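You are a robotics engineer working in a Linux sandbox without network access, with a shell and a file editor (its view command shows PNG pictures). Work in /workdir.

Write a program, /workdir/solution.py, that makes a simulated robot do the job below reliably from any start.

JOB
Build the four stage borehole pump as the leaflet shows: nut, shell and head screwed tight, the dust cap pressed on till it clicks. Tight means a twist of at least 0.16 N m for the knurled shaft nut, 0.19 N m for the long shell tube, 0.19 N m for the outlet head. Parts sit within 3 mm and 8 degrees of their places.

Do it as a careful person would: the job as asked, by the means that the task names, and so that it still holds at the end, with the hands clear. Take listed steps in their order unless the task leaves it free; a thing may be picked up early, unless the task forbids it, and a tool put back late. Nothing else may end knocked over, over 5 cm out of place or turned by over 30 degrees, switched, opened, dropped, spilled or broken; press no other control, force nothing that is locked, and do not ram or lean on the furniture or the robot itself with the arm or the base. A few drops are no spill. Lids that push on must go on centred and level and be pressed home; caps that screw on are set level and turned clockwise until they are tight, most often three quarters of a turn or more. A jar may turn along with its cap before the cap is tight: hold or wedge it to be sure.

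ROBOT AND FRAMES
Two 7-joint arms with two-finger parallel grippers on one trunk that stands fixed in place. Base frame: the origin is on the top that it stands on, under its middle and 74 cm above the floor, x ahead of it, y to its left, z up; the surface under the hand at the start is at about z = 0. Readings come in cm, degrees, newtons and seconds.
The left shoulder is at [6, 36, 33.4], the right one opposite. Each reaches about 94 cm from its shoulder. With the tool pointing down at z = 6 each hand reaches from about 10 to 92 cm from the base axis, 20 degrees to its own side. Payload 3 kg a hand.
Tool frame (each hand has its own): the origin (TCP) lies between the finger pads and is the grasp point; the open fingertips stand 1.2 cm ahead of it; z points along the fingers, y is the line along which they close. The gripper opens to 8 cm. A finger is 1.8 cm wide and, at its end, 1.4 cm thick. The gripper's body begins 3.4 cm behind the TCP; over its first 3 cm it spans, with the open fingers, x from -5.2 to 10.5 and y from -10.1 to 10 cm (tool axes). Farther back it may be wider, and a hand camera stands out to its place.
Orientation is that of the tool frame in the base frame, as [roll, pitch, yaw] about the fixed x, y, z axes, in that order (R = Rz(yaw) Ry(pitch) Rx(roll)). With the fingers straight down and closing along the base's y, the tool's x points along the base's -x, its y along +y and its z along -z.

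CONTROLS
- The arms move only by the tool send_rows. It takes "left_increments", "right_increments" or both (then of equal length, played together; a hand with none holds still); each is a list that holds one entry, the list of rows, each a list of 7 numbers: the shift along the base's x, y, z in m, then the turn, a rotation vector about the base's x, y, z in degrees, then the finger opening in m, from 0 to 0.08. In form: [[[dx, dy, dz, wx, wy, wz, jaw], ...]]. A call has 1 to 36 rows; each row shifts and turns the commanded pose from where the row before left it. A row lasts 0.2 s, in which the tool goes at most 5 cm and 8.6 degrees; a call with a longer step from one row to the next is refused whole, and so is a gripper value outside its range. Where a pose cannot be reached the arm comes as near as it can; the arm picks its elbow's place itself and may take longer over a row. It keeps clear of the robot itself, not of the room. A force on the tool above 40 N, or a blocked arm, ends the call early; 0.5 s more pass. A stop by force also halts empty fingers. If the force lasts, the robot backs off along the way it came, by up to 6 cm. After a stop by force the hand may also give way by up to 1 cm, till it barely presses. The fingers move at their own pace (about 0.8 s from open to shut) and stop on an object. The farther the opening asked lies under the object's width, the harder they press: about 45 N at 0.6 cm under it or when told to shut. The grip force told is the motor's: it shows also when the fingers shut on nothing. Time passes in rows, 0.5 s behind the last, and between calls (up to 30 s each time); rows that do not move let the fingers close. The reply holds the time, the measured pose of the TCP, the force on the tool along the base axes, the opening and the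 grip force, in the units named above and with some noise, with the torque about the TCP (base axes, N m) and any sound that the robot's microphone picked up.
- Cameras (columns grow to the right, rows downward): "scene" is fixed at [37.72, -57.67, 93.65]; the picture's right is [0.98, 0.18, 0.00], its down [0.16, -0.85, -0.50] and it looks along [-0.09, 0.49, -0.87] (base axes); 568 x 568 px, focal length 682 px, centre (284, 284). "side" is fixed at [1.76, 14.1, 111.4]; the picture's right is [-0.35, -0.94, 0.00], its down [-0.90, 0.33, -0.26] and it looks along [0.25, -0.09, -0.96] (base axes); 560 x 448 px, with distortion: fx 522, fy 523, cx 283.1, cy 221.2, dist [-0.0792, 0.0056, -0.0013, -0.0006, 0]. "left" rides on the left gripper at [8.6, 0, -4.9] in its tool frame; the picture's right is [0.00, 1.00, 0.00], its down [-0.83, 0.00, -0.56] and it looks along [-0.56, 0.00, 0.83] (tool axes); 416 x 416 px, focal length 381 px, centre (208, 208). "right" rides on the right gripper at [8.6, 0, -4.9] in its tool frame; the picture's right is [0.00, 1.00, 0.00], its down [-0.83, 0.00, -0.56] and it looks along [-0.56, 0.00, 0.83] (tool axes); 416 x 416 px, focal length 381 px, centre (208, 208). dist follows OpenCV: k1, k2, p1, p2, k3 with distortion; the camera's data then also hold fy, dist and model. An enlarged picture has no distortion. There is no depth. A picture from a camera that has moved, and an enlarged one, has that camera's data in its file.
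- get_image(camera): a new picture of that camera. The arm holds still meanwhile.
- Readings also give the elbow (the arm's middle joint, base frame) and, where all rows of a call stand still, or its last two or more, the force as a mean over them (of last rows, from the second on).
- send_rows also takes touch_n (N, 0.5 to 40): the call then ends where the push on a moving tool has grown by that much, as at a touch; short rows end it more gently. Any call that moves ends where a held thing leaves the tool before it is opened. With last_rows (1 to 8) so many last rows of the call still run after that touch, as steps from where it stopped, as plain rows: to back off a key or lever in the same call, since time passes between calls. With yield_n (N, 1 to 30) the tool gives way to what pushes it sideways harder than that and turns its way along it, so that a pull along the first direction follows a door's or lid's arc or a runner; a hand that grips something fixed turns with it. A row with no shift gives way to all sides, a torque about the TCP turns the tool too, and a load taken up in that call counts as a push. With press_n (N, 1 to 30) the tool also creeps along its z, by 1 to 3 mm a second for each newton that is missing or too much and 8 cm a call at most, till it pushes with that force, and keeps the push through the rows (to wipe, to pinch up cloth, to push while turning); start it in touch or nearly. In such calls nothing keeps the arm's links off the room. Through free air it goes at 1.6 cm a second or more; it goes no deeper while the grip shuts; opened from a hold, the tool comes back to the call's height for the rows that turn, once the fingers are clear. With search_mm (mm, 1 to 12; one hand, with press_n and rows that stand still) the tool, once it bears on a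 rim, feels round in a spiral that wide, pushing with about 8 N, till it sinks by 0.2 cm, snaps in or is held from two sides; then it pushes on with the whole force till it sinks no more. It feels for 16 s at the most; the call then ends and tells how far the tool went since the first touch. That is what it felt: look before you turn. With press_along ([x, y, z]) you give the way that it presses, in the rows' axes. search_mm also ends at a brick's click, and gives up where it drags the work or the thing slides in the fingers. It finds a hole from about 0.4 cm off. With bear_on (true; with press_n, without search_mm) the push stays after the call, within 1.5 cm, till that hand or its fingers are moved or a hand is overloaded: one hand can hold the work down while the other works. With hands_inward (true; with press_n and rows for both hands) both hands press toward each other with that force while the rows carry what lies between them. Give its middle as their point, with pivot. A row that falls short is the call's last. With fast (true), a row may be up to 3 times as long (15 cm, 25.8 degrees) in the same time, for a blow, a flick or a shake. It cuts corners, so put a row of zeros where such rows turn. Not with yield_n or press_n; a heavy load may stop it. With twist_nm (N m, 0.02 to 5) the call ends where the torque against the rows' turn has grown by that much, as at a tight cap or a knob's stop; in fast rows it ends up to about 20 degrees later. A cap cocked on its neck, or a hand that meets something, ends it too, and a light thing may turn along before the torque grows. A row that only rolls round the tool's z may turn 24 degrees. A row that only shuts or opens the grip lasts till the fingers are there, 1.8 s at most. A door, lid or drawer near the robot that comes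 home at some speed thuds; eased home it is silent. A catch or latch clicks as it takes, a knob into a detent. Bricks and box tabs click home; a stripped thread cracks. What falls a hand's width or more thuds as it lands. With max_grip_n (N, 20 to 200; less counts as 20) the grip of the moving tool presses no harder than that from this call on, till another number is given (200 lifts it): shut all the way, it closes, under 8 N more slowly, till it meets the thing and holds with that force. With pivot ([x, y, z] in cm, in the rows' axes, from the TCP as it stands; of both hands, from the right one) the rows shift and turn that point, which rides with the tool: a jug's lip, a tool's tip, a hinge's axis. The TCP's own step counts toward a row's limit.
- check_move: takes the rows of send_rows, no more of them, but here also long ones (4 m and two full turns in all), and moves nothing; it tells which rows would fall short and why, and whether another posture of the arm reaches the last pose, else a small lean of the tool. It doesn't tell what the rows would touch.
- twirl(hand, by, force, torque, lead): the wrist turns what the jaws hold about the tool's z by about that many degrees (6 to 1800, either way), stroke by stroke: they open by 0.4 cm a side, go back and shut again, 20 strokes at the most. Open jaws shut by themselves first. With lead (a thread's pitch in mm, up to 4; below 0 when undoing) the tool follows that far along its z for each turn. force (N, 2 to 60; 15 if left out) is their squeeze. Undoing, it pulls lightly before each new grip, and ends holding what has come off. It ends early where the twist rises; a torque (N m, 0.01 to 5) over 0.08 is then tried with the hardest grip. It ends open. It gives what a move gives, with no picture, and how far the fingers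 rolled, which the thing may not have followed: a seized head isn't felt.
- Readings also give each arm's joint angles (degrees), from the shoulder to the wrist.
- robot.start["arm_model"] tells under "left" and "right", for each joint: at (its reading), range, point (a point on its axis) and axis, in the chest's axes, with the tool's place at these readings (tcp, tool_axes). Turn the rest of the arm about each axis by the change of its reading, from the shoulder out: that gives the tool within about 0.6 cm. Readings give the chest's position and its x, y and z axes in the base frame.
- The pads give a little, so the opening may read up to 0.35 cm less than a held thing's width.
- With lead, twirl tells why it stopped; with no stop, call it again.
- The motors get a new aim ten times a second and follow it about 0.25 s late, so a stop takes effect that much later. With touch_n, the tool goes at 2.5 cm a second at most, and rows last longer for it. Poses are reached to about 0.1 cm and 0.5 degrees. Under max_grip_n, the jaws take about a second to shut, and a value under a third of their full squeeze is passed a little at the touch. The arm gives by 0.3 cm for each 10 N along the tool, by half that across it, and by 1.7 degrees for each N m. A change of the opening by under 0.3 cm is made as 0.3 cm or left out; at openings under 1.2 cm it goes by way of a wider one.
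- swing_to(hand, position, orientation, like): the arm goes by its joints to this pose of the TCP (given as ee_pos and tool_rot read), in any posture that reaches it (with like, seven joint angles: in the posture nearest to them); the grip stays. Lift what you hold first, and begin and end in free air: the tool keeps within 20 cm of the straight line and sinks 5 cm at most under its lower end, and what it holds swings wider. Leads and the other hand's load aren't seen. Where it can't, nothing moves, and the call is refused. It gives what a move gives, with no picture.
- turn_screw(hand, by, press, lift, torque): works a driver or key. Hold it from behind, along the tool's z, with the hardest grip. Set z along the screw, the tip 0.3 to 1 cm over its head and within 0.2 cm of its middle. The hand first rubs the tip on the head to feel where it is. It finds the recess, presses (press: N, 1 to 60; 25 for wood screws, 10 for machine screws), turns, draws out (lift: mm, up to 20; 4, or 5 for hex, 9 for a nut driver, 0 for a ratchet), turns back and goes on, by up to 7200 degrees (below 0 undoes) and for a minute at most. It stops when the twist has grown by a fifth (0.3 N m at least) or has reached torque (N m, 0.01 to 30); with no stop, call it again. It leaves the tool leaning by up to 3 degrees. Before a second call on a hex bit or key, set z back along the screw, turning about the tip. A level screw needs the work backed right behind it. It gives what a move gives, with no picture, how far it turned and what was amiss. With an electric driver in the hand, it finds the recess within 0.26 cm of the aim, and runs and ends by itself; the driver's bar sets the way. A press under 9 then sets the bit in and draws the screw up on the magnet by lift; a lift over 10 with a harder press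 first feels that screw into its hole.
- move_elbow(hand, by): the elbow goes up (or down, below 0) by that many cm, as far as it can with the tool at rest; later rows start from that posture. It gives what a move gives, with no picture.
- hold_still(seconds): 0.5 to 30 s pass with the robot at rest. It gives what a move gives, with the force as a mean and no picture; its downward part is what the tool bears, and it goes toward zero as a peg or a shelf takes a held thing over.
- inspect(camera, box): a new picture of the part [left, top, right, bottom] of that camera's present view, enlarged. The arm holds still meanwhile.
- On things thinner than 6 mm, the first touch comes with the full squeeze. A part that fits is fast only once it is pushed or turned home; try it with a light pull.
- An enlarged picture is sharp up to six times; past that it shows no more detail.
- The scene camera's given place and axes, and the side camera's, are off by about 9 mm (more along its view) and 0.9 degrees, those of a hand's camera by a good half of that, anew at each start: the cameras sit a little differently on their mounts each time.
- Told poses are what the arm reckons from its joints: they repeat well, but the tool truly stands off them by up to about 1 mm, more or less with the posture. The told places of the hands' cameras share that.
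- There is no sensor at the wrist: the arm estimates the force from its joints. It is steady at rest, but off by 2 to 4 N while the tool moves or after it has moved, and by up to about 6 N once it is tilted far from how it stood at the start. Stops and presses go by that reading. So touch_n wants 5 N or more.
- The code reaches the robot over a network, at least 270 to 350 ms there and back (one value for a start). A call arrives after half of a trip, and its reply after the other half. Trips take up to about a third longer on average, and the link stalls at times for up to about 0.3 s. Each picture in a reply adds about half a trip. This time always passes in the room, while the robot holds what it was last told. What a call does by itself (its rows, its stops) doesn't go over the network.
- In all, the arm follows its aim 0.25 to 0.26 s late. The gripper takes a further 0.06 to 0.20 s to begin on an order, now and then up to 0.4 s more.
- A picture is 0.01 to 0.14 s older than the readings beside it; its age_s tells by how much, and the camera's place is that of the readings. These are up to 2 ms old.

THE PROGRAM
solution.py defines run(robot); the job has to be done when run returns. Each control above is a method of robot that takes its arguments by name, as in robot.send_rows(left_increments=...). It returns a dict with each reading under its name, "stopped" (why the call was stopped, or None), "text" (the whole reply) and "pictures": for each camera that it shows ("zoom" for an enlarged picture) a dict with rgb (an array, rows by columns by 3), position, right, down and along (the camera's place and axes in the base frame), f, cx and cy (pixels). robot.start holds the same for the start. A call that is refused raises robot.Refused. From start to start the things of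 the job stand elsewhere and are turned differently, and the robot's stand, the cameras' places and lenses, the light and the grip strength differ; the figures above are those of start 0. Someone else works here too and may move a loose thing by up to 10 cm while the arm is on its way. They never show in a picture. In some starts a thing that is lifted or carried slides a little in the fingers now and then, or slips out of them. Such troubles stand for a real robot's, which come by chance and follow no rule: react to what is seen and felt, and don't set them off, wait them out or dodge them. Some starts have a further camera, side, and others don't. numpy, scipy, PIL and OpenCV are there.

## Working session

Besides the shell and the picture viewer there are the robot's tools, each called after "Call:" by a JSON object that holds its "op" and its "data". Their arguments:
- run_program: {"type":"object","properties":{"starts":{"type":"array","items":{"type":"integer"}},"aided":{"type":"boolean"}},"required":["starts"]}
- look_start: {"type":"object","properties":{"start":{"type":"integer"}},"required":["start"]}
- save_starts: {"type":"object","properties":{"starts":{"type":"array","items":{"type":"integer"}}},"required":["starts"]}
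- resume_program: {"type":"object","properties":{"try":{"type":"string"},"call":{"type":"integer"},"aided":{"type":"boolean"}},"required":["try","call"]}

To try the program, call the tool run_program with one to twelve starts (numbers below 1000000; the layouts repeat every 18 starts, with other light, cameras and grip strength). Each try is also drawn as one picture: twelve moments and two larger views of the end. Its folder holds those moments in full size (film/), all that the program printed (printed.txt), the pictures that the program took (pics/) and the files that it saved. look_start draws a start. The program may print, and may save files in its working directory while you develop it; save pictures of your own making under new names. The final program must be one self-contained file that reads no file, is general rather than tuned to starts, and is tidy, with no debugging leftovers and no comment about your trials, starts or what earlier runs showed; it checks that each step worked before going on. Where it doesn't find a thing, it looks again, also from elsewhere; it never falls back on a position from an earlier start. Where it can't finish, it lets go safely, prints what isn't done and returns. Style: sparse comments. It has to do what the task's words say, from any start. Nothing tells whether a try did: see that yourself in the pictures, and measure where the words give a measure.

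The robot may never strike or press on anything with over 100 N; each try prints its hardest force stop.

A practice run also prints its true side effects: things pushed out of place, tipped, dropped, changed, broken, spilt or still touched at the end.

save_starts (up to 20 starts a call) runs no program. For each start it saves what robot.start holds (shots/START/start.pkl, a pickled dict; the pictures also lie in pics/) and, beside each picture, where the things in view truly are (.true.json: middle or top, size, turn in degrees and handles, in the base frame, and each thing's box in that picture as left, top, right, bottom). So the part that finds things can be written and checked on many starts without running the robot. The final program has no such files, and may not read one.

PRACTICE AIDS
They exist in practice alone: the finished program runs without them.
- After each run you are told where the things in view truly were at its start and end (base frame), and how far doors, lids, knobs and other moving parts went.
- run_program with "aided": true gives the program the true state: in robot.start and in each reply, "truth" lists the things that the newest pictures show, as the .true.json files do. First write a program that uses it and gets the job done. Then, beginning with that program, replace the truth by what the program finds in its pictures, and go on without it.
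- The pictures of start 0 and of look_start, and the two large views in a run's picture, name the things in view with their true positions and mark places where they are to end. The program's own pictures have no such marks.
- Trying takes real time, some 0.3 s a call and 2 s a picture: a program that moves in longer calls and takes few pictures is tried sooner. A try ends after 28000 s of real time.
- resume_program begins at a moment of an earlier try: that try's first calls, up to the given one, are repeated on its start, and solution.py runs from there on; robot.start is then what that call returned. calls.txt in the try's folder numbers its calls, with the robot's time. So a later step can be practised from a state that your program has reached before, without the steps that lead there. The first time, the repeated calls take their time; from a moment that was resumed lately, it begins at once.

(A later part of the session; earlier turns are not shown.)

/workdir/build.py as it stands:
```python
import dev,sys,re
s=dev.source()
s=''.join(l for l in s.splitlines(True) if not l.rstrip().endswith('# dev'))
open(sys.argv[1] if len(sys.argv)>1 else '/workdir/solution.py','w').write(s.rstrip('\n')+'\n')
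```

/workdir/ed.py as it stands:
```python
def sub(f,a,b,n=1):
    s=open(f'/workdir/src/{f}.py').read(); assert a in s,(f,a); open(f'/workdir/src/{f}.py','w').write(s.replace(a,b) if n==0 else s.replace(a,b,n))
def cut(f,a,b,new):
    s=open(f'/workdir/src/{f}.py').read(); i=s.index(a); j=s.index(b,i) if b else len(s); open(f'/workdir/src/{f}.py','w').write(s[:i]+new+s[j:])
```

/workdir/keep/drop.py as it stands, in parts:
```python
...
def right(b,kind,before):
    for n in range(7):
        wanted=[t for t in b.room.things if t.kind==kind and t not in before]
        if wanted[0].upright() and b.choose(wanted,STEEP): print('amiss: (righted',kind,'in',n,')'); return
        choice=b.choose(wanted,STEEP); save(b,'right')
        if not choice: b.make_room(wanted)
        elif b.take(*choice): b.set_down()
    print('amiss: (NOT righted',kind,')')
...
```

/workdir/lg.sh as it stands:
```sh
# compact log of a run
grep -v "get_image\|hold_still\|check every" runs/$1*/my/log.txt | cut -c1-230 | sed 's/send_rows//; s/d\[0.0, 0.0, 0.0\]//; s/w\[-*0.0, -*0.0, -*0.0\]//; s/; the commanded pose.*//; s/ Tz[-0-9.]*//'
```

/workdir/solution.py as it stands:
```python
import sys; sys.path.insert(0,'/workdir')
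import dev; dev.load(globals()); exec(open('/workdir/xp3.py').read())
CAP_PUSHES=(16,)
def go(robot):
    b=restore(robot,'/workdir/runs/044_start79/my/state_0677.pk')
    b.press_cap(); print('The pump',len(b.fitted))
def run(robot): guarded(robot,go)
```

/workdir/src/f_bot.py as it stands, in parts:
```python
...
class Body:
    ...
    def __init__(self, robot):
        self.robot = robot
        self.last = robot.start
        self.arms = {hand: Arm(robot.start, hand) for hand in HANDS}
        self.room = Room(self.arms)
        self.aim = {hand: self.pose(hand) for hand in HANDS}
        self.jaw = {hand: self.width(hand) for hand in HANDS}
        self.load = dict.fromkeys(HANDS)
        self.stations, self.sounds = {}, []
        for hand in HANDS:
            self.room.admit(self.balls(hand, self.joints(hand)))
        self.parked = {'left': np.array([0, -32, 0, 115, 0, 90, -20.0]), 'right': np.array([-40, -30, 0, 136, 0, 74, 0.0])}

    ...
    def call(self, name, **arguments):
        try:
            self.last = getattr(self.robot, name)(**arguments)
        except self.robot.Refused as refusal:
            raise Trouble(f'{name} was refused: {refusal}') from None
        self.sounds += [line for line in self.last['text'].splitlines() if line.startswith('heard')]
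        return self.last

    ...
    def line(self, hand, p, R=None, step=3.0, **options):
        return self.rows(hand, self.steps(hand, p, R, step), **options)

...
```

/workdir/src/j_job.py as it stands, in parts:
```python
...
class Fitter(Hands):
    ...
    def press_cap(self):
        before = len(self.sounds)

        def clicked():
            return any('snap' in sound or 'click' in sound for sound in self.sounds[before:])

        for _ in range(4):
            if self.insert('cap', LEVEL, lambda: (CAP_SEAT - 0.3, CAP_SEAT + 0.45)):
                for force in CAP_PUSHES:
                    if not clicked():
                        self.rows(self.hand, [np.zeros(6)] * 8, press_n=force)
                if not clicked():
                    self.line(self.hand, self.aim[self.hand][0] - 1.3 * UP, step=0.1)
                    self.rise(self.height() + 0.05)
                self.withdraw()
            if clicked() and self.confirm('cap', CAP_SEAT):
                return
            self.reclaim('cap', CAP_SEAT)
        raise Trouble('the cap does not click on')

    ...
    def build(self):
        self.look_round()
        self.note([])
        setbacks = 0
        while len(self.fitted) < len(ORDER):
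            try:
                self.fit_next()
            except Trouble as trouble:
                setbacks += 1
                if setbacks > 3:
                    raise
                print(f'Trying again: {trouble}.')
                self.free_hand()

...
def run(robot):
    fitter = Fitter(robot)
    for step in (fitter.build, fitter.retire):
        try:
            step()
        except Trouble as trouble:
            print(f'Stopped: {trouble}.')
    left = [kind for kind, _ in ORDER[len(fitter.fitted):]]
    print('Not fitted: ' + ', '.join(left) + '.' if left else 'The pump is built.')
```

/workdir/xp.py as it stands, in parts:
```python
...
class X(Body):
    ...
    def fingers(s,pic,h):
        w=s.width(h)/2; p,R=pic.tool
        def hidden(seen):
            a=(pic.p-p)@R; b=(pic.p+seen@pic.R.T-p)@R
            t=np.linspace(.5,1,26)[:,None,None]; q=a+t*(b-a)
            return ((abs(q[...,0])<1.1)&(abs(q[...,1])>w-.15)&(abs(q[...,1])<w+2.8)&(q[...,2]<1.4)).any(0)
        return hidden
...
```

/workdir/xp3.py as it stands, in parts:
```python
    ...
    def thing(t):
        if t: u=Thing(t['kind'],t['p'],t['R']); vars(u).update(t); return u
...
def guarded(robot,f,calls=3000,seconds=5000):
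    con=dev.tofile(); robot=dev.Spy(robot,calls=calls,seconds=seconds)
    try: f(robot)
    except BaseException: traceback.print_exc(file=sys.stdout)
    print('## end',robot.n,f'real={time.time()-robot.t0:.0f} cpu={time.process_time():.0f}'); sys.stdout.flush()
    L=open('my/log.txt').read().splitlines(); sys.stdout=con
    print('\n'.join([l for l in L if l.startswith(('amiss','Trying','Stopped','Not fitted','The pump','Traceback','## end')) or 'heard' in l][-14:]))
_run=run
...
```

Call:
{"op": "resume_program", "data": {"try": "044_start79", "call": 677, "aided": true}}

```text
start 79: the program ran to its end; ended at 1612 s after 32 calls; force stops 0; side effects: none; picture: runs/045_start79/film.png
truly, at the start (base frame, cm): strainer sleeve middle [20.0, 26.9, 1.4], turned 31.0 degrees; stage bowl middle [28.4, 7.5, 0.8], turned -152.0 degrees; stage impeller middle [36.0, 3.9, 0.9], turned 130.0 degrees; diffuser plate middle [22.1, 18.3, 0.5], turned 79.0 degrees; stage bowl middle [29.8, 32.0, 0.8], turned 11.0 degrees; stage impeller middle [35.2, -3.4, 0.9], turned -7.0 degrees; diffuser plate middle [25.1, 51.9, 0.5], turned -3.0 degrees; stage bowl middle [28.2, 41.2, 0.8], turned -126.0 degrees; stage impeller middle [22.0, -1.0, 0.9], turned 50.0 degrees; diffuser plate middle [26.2, -19.9, 0.5], turned 88.0 degrees; stage bowl middle [33.4, 24.1, 0.8], turned 16.0 degrees; stage impeller middle [28.6, -4.5, 0.9], turned 161.0 degrees; diffuser plate middle [45.7, -17.0, 0.5], turned -161.0 degrees; top bearing middle [13.3, 13.0, 0.7], turned -130.0 degrees; check valve middle [12.1, 2.1, 2.1], turned 36.0 degrees; knurled shaft nut middle [49.9, 38.6, 0.6], turned 140.0 degrees
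truly, at the end (base frame, cm): strainer sleeve middle [38.5, 14.0, 4.4], turned 60.0 degrees; stage bowl middle [38.5, 14.0, 11.9], turned -82.0 degrees; stage impeller middle [38.5, 14.0, 14.7], turned 150.0 degrees; diffuser plate middle [38.5, 14.0, 10.8], turned 109.0 degrees; stage bowl middle [38.5, 14.0, 9.8], turned -19.0 degrees; stage impeller middle [38.5, 14.0, 12.6], turned 30.0 degrees; diffuser plate middle [38.5, 14.0, 8.7], turned -64.0 degrees; stage bowl middle [38.5, 14.0, 7.6], turned 175.0 degrees; stage impeller middle [38.5, 14.0, 8.2], turned 90.0 degrees; diffuser plate middle [38.5, 14.0, 13.0], turned 105.0 degrees; stage bowl middle [38.6, 14.0, 14.1], turned -14.0 degrees; stage impeller middle [38.5, 14.0, 10.4], turned -150.0 degrees; diffuser plate middle [38.5, 14.0, 15.2], turned -121.0 degrees; top bearing middle [38.5, 14.0, 16.2], turned -99.0 degrees; check valve middle [38.5, 14.0, 21.4], turned 36.0 degrees; knurled shaft nut middle [38.5, 14.0, 17.7], turned 86.0 degrees
      >> heard: snap
The pump 19
## end 32 real=59 cpu=6
```

```bash
cd /workdir && sh lg.sh 045_start79 | tail -22 | cut -c1-200; grep -n "amiss" src/*.py
```

```text
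  [22] 1596.2  l n8   j0.0 {'press_n': 16} -> [38.56, 13.97, 24.3] [179.6, -0.8, -0.1] F[-5.5, 4.7, 14.8] w3.59 45.1
      >> head pan, tilt: [15.0, 67.5]
  [23] 1599.8  l n14 d[0.0, 0.0, -1.3]  j0.0  -> [38.6, 13.98, 24.01] [179.7, -1.2, -0.1] F[-12.4, 8.8, 37.1] w3.59 45.0
      >> head pan, tilt: [15.0, 67.5]
      >> heard: snap
  [24] 1600.9  l n1 d[0.0, 0.0, 0.05]  j0.0 {'touch_n': 15} -> [38.6, 13.98, 24.01] [179.7, -1.2, -0.2] F[-12.2, 8.7, 37.1] w3.59 45.1
      >> head pan, tilt: [15.0, 67.5]
  [25] 1602.5  l n1   j4.9  -> [38.58, 14.0, 24.01] [179.7, -1.2, -0.1] F[-0.5, 0.1, 0.4] w4.88 0.1
      >> head pan, tilt: [15.0, 67.5]
  [26] 1603.7  l n2 d[0.0, 0.0, 4.07]  j4.9  -> [38.56, 14.03, 26.64] [179.6, -0.9, 0.2] F[-0.1, 1.5, 0.8] w4.88 0.1
      >> head pan, tilt: [15.0, 67.5]
  [27] 1605.4  l n3 d[1.96, -0.79, 5.54] w[1.9, 8.5, -20.2] j4.9  -> [40.48, 13.24, 32.16] [180.0, 7.8, -20.1] F[-0.4, 0.6, 1.5] w4.88 0.0
      >> head pan, tilt: [15.0, 67.5]
      >> head pan, tilt: [15.0, 67.5]
  [29] inspect left cap
  [30] 1609.7 swing_to l dq 0  -> [39.88, 15.66, 32.22] [179.9, 7.7, 50.2] F[-0.3, -1.0, 1.5] w4.88 0.0
      >> head pan, tilt: [15.0, 67.5]
      >> head pan, tilt: [15.0, 67.5]
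  [32] inspect left cap
measured cap [-0.01  0.    0.02] 0.8 0.79
The pump 19
## end 32 real=59 cpu=6
src/i_hands.py:112:            print('amiss: no way')  # dev
src/i_hands.py:118:            print('amiss: unseen')  # dev
src/i_hands.py:127:            print('amiss: barred')  # dev
src/i_hands.py:130:            print('amiss: blocked')  # dev
src/i_hands.py:141:            print('amiss: lost')  # dev
src/i_hands.py:319:        print('amiss: slipped out')  # dev
src/j_job.py:111:                print('amiss: slipped at the pump')  # dev
src/j_job.py:154:        print('amiss: not seated')  # dev
src/j_job.py:198:        """Gets a part that has gone amiss at the pump back among those on the bench, unless it drops into its place and may stay."""
src/j_job.py:309:        print('amiss: wrong end')  # dev
```

```bash
cd /workdir && cat > /tmp/e.py <<'E'
from ed import *
sub('i_hands',"print('amiss: unseen')  # dev","print(f'The {thing.kind} is not where it was seen.')")
sub('i_hands',"print('amiss: blocked')  # dev","print(f'Something is in the way to the {thing.kind}.')")
sub('i_hands',"print('amiss: lost')  # dev","print(f'The {thing.kind} did not stay in the fingers.')")
sub('i_hands',"print('amiss: slipped out')  # dev","print(f'The {self.held.kind} slipped out on the way.')")
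sub('j_job',"print('amiss: slipped at the pump')  # dev","print(f'The {kind} slipped out at the pump.')")
sub('j_job',"print('amiss: not seated')  # dev","print(f'The {kind} does not sit right.')")
sub('j_job',"print('amiss: wrong end')  # dev","print('The tube has to be reversed.')")
sub('f_bot',"        self.sounds += [line for line in self.last['text'].splitlines() if line.startswith('heard')]\n",
"""        for line in self.last['text'].splitlines():
            if line.startswith('heard') or 'leant on' in line:
                self.events.append(line)
                print(line.capitalize() + '.')
""")
sub('f_bot',"self.stations, self.sounds = {}, []","self.stations, self.events = {}, []")
sub('j_job',"before = len(self.sounds)","before = len(self.events)")
sub('j_job',"return any('snap' in sound or 'click' in sound for sound in self.sounds[before:])","return any('snap' in event or 'click' in event for event in self.events[before:])")
sub('j_job',"""        except Trouble as trouble:
            print(f'Stopped: {trouble}.')""","""        except Exception as trouble:
            print(f'Stopped: {trouble}.')""")
sub('j_job',"            print(f'Stopped: {trouble}.')","            print(f'Stopped: {trouble}.')\n            import traceback; traceback.print_exc(limit=-4, file=__import__('sys').stdout)  # dev")
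E
python3 - < /tmp/e.py; sed -i "s/l.startswith(('amiss','Trying',/l.startswith(('amiss','Trying','The ','Something',/" xp3.py; grep -n "sounds" src/*.py; python3 build.py && python3 -m py_compile solution.py && wc solution.py && awk 'length>140' solution.py | cut -c1-170; grep -n "dev\b\|open(\|pickle" solution.py; sed -n '60,192p' src/d_fit.py
```

```text
  2038  12679 101863 solution.py
BASE_OUTLINE = [(0, 0.7), (2.82, 0.7), (2.82, 2.97), (2.46, 2.97), (2.46, 6.92), (2.38, 7.0), (2.18, 7.0), (2.1, 6.92), (2.1, SEAT), (0, SEAT)]
            np.add.at(kernel, tuple(np.clip(np.round(at - middle).astype(int) + size, 0, 2 * size).T), np.stack([y * y - x * x, -2 * x * y], -1))
        if score > 0.15 and not any(guess.overlaps(other) for _, other in strays) and room.shows(picture, guess) and plausible(guess, picture):
        guesses += [next(thing for _, thing in ranked if abs(thing.tilt() - tilt) < 1) for tilt in tilts] + [thing for _, thing in ranked[1:3]]
            ways.append(np.tile(unit(b - a), (count, 1)))
        points, ways = np.vstack(points), np.vstack(ways)
        shown = ~self.blocks(points, eye)
        return points[shown], ways[shown]


class Picture:
    """A hand camera's picture; mount is the camera's turn and shift against its told place."""

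    def __init__(self, data, mount, width):
        self.rgb, self.width = data['rgb'], width
        self.tone = cv2.GaussianBlur(self.rgb.astype(np.float32), (0, 0), 0.9) + 25
        self.f, self.centre = data['f'], np.array([data['cx'], data['cy']]) - 0.5
        axes = np.column_stack([data['right'], data['down'], data['along']])
        self.told = np.array(data['position'], float), Rotation.from_matrix(axes).as_matrix()
        self.p, self.R = self.mounted(mount)
        R = self.told[1] @ CAMERA_AXES.T
        self.tool = self.told[0] - R @ CAMERA_AT, R

    def mounted(self, mount):
        p, R = self.told
        return p + R @ mount[3:], R @ turn(mount[:3])

    def pixels(self, seen):
        return self.centre + self.f * seen[..., :2] / np.maximum(seen[..., 2:], 1e-3)

    def project(self, points):
        return self.pixels((points - self.p) @ self.R)

    def ground(self, pixel, z):
        flat = (np.asarray(pixel, float) - self.centre) / self.f
        ray = np.concatenate([flat, np.ones_like(flat[..., :1])], -1) @ self.R.T
        return self.p + ray * (z - self.p[2]) / ray[..., 2:]

    def inside(self, pixels, border=3):
        return ((pixels > border) & (pixels < np.array(self.rgb.shape[1::-1]) - 1 - border)).all(-1)

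    def behind_fingers(self, seen):
        p, R = self.tool
        ray = seen @ self.R.T @ R
        share = np.minimum(np.arange(5, 13, 0.25)[:, None] / np.linalg.norm(ray, axis=1), 1)
        x, y, z = np.moveaxis((self.p - p) @ R + share[..., None] * ray, -1, 0)
        out = np.abs(y) - self.width / 2
        return ((np.abs(x) < 1.05) & (out > -0.1) & (out < 2.1 - 0.35 * z) & (z < 1.35)).any(0)

    def relative(self, p, R, mount=None):
        """A thing's pose in the camera's frame."""
        at, axes = (self.p, self.R) if mount is None else self.mounted(mount)
        return (p - at) @ axes, axes.T @ R

    def sample(self, pixels, image=None):
        flat = pixels.reshape(len(pixels), -1, 2).astype(np.float32)
        values = cv2.remap(self.tone if image is None else image, flat, None, cv2.INTER_LINEAR, borderMode=cv2.BORDER_REPLICATE)
        return values.reshape(*pixels.shape[:-1], -1)

    def contrast(self, pixels, normals, offsets):
        """How clearly, from 0 to 1, an edge crosses each normal at each offset, and how steep it is."""
        along = normals[:, ::-1] * [1, -1]
        line = pixels[:, None] + offsets[:, None] * normals[:, None]

        def band(shift):
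            return sum(self.sample(line + shift * normals[:, None] + t * along[:, None]) for t in (-2, 0, 2)) / 3

        one, other = band(1), band(-1)
        aside = np.linalg.norm(np.log(self.sample(line + 2 * along[:, None]) / self.sample(line - 2 * along[:, None])), axis=-1)
        across = np.maximum(np.linalg.norm(np.log(one / other), axis=-1) - aside / 2, 0)
        return across ** 2 / (across ** 2 + 0.12 ** 2), np.linalg.norm(one - other, axis=-1)


class Sight:
    """The edges of a shape in one picture; place(x) is its pose in the camera's frame, covers are (shape, p, R) around it."""

    def __init__(self, picture, shape, place, covers=()):
        self.picture, self.shape, self.place, self.covers = picture, shape, place, covers

    def lay_out(self, x):
        p, R = self.place(x)
        self.scale = self.picture.f / np.linalg.norm(p + R[:, 2] * self.shape.height / 2)
        points, ways = self.shape.edges(-p @ R, max(0.12, 7 / self.scale))
        seen = p + points @ R.T
        pixels = self.picture.pixels(seen)
        keep = self.picture.inside(pixels) & (seen[:, 2] > 1)
        keep &= ~self.picture.behind_fingers(seen)
        for shape, p, R in self.covers:
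            p, R = self.picture.relative(p, R)
            keep[keep] = ~shape.blocks((seen[keep] - p) @ R, -p @ R)
        self.points, self.ways = points[keep], ways[keep]

    def pixels(self, x, lead=0.0):
        p, R = self.place(x)
        return self.picture.pixels(p + (self.points + lead * self.ways) @ R.T)

    def match(self, x, reach):
        """Looks across each edge, about reach cm to either side, for where the picture has it."""
        self.at = self.pixels(x)
        self.normals = unit(self.pixels(x, 0.01) - self.at)[:, ::-1] * [1, -1]
        self.spread = max(reach * self.scale, 1.0)
        self.offset = self.weight = self.support = np.zeros(0)
        if len(self.at):
            offsets = np.arange(-int(2.5 * self.spread) - 1, int(2.5 * self.spread) + 2, 1.0)
            clear, raw = self.picture.contrast(self.at, self.normals, offsets)
            left, middle, right = raw[:, :-2], raw[:, 1:-1], raw[:, 2:]
            peak = offsets[1:-1] + np.clip((right - left) / (2 * np.maximum(2 * middle - left - right, 1e-6)), -0.5, 0.5)
            odds = clear[:, 1:-1] * (middle >= left) * (middle > right) * np.exp(-0.5 * (peak / self.spread) ** 2)
            self.support = odds.max(1)
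            self.offset = (odds ** 2 * peak).sum(1) / ((odds ** 2).sum(1) + 1e-9)
            self.weight = np.sqrt(self.support / (self.support + 0.3))

    def misses(self, x):
        return self.weight * (dot(self.pixels(x) - self.at, self.normals) - self.offset) / (1.5 * self.spread)


def fit(sights, x, leeway, reaches=(0.2, 0.12, 0.07, 0.04, 0.025, 0.02), prior=None):
    """Moves x till the edges match; returns it with the share of the edges that the pictures bear out."""
    x, leeway = np.array(x, float), np.array(leeway, float)
    prior = x.copy() if prior is None else prior

    def misses(v):
        return np.concatenate([sight.misses(v) for sight in sights] + [(v - prior) / leeway])

    for reach in reaches:
        for sight in sights:
            sight.lay_out(x)
        for _ in range(3):
            for sight in sights:
                sight.match(x, reach)
            now = misses(x)
            J = np.column_stack([(misses(x + step) - now) / step.sum() for step in np.diag(leeway * 1e-3)])
            x -= np.linalg.lstsq(J, now, rcond=None)[0]
    support = np.concatenate([sight.support for sight in sights])
    return x, support.mean() if len(support) > 20 else 0.0
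```

```bash
cd /workdir && cat src/g_find.py
```

```text
# ---------------------------------------------------------------- finding things

# Bounds of red and of blue against green, and the radius and height at which a part shows its colour.
GREY, BRASS = ((-0.055, 0.09), (-0.15, 0.06)), ((-0.01, 0.3), (-0.3, -0.06))
FACES = {'sleeve': (BRASS, 1.0, 1.4), 'bowl': (GREY, 1.6, 0.5), 'impeller': (GREY, 1.35, 0.6), 'nut': (GREY, 0.85, 1.2),
         'tube': (GREY, 2.63, TUBE_LENGTH), 'bearing': (BRASS, 1.7, 0.5), 'head': (BRASS, 1.8, 4.2),
         'diffuser': (((-1, -0.045), (0.05, 1)), 1.6, 0.75), 'valve': (((-1, -0.07), (-1, -0.03)), 0.3, 4.19),
         'cap': (((0.12, 2), (-0.07, 0.1)), 1.0, 2.07)}
NEEDED = dict.fromkeys(SHAPES, 1) | {'bowl': 4, 'impeller': 4, 'diffuser': 4}


def sight(picture, shape, pose, *covers):
    """pose(x) is the shape's pose in the base frame."""
    return Sight(picture, shape, lambda x: picture.relative(*pose(x)), covers)


def locate(thing, picture, spins=(0,)):
    """Fits a thing on the bench to a picture; returns it so placed, with how well the picture bears it out."""
    def pose(x):
        R = turn([0, 0, x[3]]) @ thing.R
        return x[:3] - R[:, 2] * thing.shape.height / 2, R

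    edges, reaches = sight(picture, thing.shape, pose), (0.4, 0.25, 0.15, 0.08, 0.04, 0.03)
    middles = [thing.middle() + slide * thing.R[:, 2] for slide in ((-1, 0, 1) if thing.kind == 'tube' and thing.tilt() > 45 else (0,))]
    x, support = max((fit([edges], [*middle, spin], [1, 1, 0.03, 20], reaches) for middle in middles for spin in spins),
                     key=lambda result: result[1])
    return Thing(thing.kind, *pose(x)), support


def tinted(kind, face, picture):
    bench = np.median(picture.tone[::4, ::4], (0, 1))
    if kind == 'impeller' and face[1] < 1.1 * bench[1] or kind == 'bowl' and face[1] > 1.35 * bench[1]:
        return False
    return all(low < value < high for value, (low, high) in zip((face[::2] - face[1]) / (face[1] + bench[1]), FACES[kind][0]))


def coloured(thing, picture):
    """Whether a picture has the colour of an upright part where that stands, and the bench round it."""
    def colour(radius, z):
        return np.median(picture.sample(picture.project(thing.p + [radius * heading(a) + z * UP for a in range(0, 360, 15)])), 0)

    def like_bench(rgb):
        return np.log(rgb[2] / rgb[0] * bench[0] / bench[2]) < 0.22

    _, radius, z = FACES[thing.kind]
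    face, bench = colour(radius, z), np.median(picture.tone[::4, ::4], (0, 1))
    if thing.kind == 'sleeve':
        return like_bench(face)
    if thing.kind in ('nut', 'impeller') and not like_bench(colour(thing.shape.radius + 0.35, z)):
        return False
    return tinted(thing.kind, face, picture)


def plausible(thing, picture):
    """Whether a part in any pose has its colour in a picture; steel mirrors what is round it."""
    face = np.median(picture.sample(picture.project(thing.p + thing.shape.body @ thing.R.T)), 0)
    return thing.kind in ('sleeve', 'tube', 'nut') or tinted(thing.kind, face, picture)


class Plan:
    """A picture redrawn as a map of the bench, in which outlines are voted for."""

    def __init__(self, picture, scale=6, half=36):
        self.picture, self.scale = picture, scale
        steps = np.arange(-half * scale, half * scale) / scale
        self.places = picture.ground(picture.centre, 0) + np.stack(np.meshgrid(steps, steps, [0], indexing='ij'), -1)[:, :, 0]
        pixels = picture.project(self.places)
        fingers = picture.behind_fingers((self.places[::4, ::4].reshape(-1, 3) - picture.p) @ picture.R).reshape(len(steps) // 4, -1)
        tone = np.log(picture.sample(pixels))
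        shown = picture.inside(pixels) & ~ndimage.binary_dilation(fingers, iterations=2).repeat(4, 0).repeat(4, 1)
        dx, dy = np.gradient(tone, axis=(0, 1))
        # Edge directions as doubled angles, so that both senses of a contrast add up.
        self.edges = np.dstack([dot(dx, dx) - dot(dy, dy), 2 * dot(dx, dy)]) * (shown / (dot(dx, dx) + dot(dy, dy) + 0.08 ** 2))[..., None]
        coolness = tone[..., 2] - tone[..., 0]
        self.grey = np.clip((coolness - np.median(coolness[shown]) - 0.08) / 0.15, 0, 1) * shown

    def votes(self, image, z, kernel):
        """Correlates a kernel with the map as it is for things at a height."""
        eye = self.picture.p
        grow, below = eye[2] / (eye[2] - z), (eye - self.places[0, 0])[:2] * self.scale
        warp = np.array([[grow, 0, below[1] * (1 - grow)], [0, grow, below[0] * (1 - grow)]])
        layers = np.atleast_3d(cv2.warpAffine(image, warp, image.shape[:2], flags=cv2.INTER_LINEAR | cv2.WARP_INVERSE_MAP))
        return sum(cv2.filter2D(layers[..., i].astype(np.float32), -1, part.astype(np.float32), borderType=cv2.BORDER_CONSTANT)
                   for i, part in enumerate(np.moveaxis(np.atleast_3d(kernel), -1, 0)))

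    def outline(self, z, distance):
        """Votes for the outline that a signed distance, given on a grid, describes."""
        dx, dy = np.gradient(distance * self.scale)
        weight = np.exp(-0.5 * (distance / 0.13) ** 2)
        return self.votes(self.edges, z, np.dstack([dx * dx - dy * dy, 2 * dx * dy]) * (weight / weight.sum())[..., None])

    def grid(self, half):
        steps = np.arange(-int(half * self.scale), int(half * self.scale) + 1) / self.scale
        return np.meshgrid(steps, steps, indexing='ij')

    def peaks(self, score, least):
        found = np.argwhere((score == ndimage.maximum_filter(score, 2 * self.scale)) & (score > least))
        found = [tuple(i) for i in found if self.picture.inside(self.picture.project(self.places[tuple(i)]), 12)]
        return sorted(found, key=lambda i: -score[i])

    def standing(self, kind):
        """Places where a part seems to stand."""
        shape = SHAPES[kind]
        spots = np.column_stack([shape.rims[:, 0], 0 * shape.rims[:, 0], shape.rims[:, 1]])
        rims = shape.rims[~shape.blocks(spots, 30 * UP)]
        score = np.mean([self.outline(z, np.hypot(*self.grid(r + 0.6)) - r) for r, z in rims], 0)
        return [(self.places[i], score[i]) for i in self.peaks(score, 0.25)]

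    def slabs(self, length, width, z, bearings):
        """Places and bearings at which a grey oblong seems to lie."""
        x, y = self.grid(np.hypot(length, width) / 2 + 2)
        scores = []
        for c, s, _ in map(heading, bearings):
            distance = np.maximum(np.abs(c * x + s * y) - length / 2, np.abs(c * y - s * x) - width / 2)
            inner, outer = (distance < -0.3) & (distance > -2.2), (distance > 0.3) & (distance < 1.8)
            scores.append(self.votes(self.grey, z, inner / inner.sum() - outer / outer.sum()) + self.outline(z, distance))
        score, best = np.max(scores, 0), np.argmax(scores, 0)
        return [(self.places[i], bearings[best[i]], score[i]) for i in self.peaks(score, 0.35)]

    def cells(self, points):
        eye = self.picture.p
        return (eye + (points - eye) * eye[2] / (eye[2] - points[..., 2:]) - self.places[0, 0])[..., :2] * self.scale

    def blank(self, shape, p, R):
        """Wipes out a thing that is accounted for."""
        points = [p + R @ ((r + 0.35) * heading(a) + z * UP) for r, z in shape.rims for a in range(0, 360, 20)]
        hull = cv2.convexHull(np.round(self.cells(np.array(points))[:, ::-1]).astype(np.int32))
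        self.edges[cv2.fillConvexPoly(np.zeros(self.grey.shape, np.uint8), hull, 1) > 0] = 0

    def sweep(self, kind, tilts, places, reach):
        """For each way that a part may rest, where within reach of each place its edges fit best, as (score, thing)."""
        size = int(self.scale * (1.6 * np.hypot(SHAPES[kind].radius, SHAPES[kind].height / 2) + 0.5))
        border = size + int(reach * self.scale)
        edges = cv2.GaussianBlur(self.edges.astype(np.float32), (0, 0), 0.7)
        step = 10 if kind == 'tube' else 20
        poses = [(tilt, bearing) for tilt in tilts for bearing in range(0, 360, step if tilt % 180 else 360)]
        found = []
        for place, (tilt, bearing) in itertools.product(places, poses):
            thing = resting(kind, place, tilt, bearing)
            points, ways = thing.shape.edges((self.picture.p - thing.p) @ thing.R, 0.3)
            at, ahead = (self.cells(thing.p + (points + lead * ways) @ thing.R.T) for lead in (0, 0.01))
            x, y = unit(ahead - at).T
            middle = np.round(self.cells(thing.middle())).astype(int)
            kernel = np.zeros((2 * size + 1, 2 * size + 1, 2), np.float32)
            np.add.at(kernel, tuple(np.clip(np.round(at - middle).astype(int) + size, 0, 2 * size).T), np.stack([y * y - x * x, -2 * x * y], -1))
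            patch = cv2.warpAffine(edges, np.float32([[1, 0, border - middle[1]], [0, 1, border - middle[0]]]), (2 * border + 1,) * 2)
            score = cv2.matchTemplate(patch, kernel, cv2.TM_CCORR) / len(at)
            shift = np.array(np.unravel_index(np.argmax(score), score.shape)) - (border - size)
            thing.p[:2] += shift / self.scale * (1 - thing.middle()[2] / self.picture.p[2])
            found.append((score.max(), thing))
        return sorted(found, key=lambda f: -f[0])


def find_base(pictures):
    """The place and turn of the pump's square plate, or None."""
    found = []
    for picture in pictures:
        for place, bearing, score in Plan(picture).slabs(11, 11, 0.7, range(-45, 45, 6))[:2]:
            edges = sight(picture, pump_shape(), lambda x: (x[:3], turn([0, 0, x[3]])))
            x, support = fit([edges], [*place, bearing], [1, 1, 0.01, 5], (0.5, 0.35, 0.25, 0.15, 0.08, 0.04))
            if score > 0.75 and support > 0.36:
                found.append((score + support, x))
    return max(found, key=lambda f: f[0])[1] if found else None


def find_things(picture, room, kinds):
    """What a picture shows of these kinds, as (mark, thing)."""
    plan, guesses = Plan(picture), []
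    for kind in kinds:
        standing = [(Thing(kind, place), score - 0.15 * (kind == 'tube')) for place, score in plan.standing(kind)]
        guesses += [guess for guess in standing if coloured(guess[0], picture)]
        if kind == 'tube':
            slabs = plan.slabs(TUBE_LENGTH, 5.48, 2.74, range(0, 180, 6))
            guesses += [(resting(kind, place, 90, bearing), score - 0.6) for place, bearing, score in slabs]
    fits = [(score, *locate(guess, picture)) for guess, score in guesses if score > 0.3 and room.shows(picture, guess)
            and room.off_plate(guess) > 0.5]
    return [(score + support, thing) for score, thing, support in fits if score + support > 0.8]


def find_strays(picture, room, kind, known):
    """Where a picture seems to show a part in any pose, the likeliest first; known are (shape, p, R) of other things."""
    plan = Plan(picture)
    for body in known:
        plan.blank(*body)
    tiles = [place for place in plan.places[36::60, 36::60].reshape(-1, 3) if picture.inside(picture.project(place), -30)]
    strays = []
    for score, guess in plan.sweep(kind, (0, *WAISTS[kind][2:]), tiles, 5.5):
        if score > 0.15 and not any(guess.overlaps(other) for _, other in strays) and room.shows(picture, guess) and plausible(guess, picture):
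            strays.append((score, guess))
    return strays


def posed(kind, pictures, place, covers):
    """The pose of a part near a place that close pictures bear out best, with how well they do."""
    shape, tilts = SHAPES[kind], (0, 22, *WAISTS[kind][2:], *([158] if 180 in WAISTS[kind] else []))
    guesses = []
    for picture in pictures:
        ranked = Plan(picture, 10, 14).sweep(kind, tilts, [place], 3)
        guesses += [next(thing for _, thing in ranked if abs(thing.tilt() - tilt) < 1) for tilt in tilts] + [thing for _, thing in ranked[1:3]]

    def refined(guess):
        def pose(x):
            R = turn(x[3:]) @ guess.R
            return guess.middle() + x[:3] - R[:, 2] * shape.height / 2, R

        sights = [sight(picture, shape, pose, *covers) for picture in pictures]
        x, support = fit(sights, np.zeros(6), [1, 1, 0.5, 15, 15, 15], (0.35, 0.2, 0.12, 0.07, 0.04, 0.03))
        thing = Thing(kind, *pose(x))
        low = thing.middle()[2] - shape.sag(thing.R)
        evidence = (support - 0.25) * np.sqrt(sum(len(edges.support) for edges in sights))
        return evidence - max(-8 * low, 3 * min(low, 0.3)), thing, support

    fits = [refined(guess) for guess in guesses]
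    print('   poses', [(round(float(e), 1), round(float(s), 2), round(t.tilt())) for e, t, s in sorted(fits, key=lambda f: -f[0])[:7]])  # dev
    return max(fits, key=lambda result: result[0])[1:]


def sort_out(found, needed):
    """The things that explain the sightings best, one to a place and no more of a kind than are needed."""
    places = []
    for mark, thing in sorted(found, key=lambda f: -f[0]):
        place = next((place for place in places if next(iter(place.values()))[1].overlaps(thing)), None)
        if place is None:
            places.append(place := {})
        place.setdefault(thing.kind, (mark, thing))
    slots = [kind for kind, count in needed.items() for _ in range(count)]
    marks = np.array([[place[kind][0] - 0.5 if kind in place else 0 for kind in slots] for place in places]).reshape(-1, len(slots))
    return [places[i][slots[j]][1] for i, j in zip(*linear_sum_assignment(-marks)) if marks[i, j] > 0]
```

```bash
cd /workdir && ls && wc -l solution.py src/*.py && awk 'length>140 {print FILENAME": "FNR": "length}' solution.py && cat build.py
```

```text
__pycache__
build.py
dev.py
ed.py
ev.sh
fake.py
keep
kin.py
lg.sh
lib.py
mont.py
pics
runs
shots
show.py
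solution.py
src
start0
v
vis.py
xp.py
xp2.py
xp3.py
  2038 solution.py
    59 src/a_head.py
   141 src/b_arm.py
    91 src/c_room.py
   192 src/d_fit.py
   103 src/e_parts.py
   233 src/f_bot.py
   230 src/g_find.py
   209 src/h_eyes.py
   397 src/i_hands.py
   406 src/j_job.py
  4099 total
solution.py: 500: 143
solution.py: 964: 145
solution.py: 1007: 143
solution.py: 1018: 143
import dev,sys,re
s=dev.source()
s=''.join(l for l in s.splitlines(True) if not l.rstrip().endswith('# dev'))
open(sys.argv[1] if len(sys.argv)>1 else '/workdir/solution.py','w').write(s.rstrip('\n')+'\n')
```

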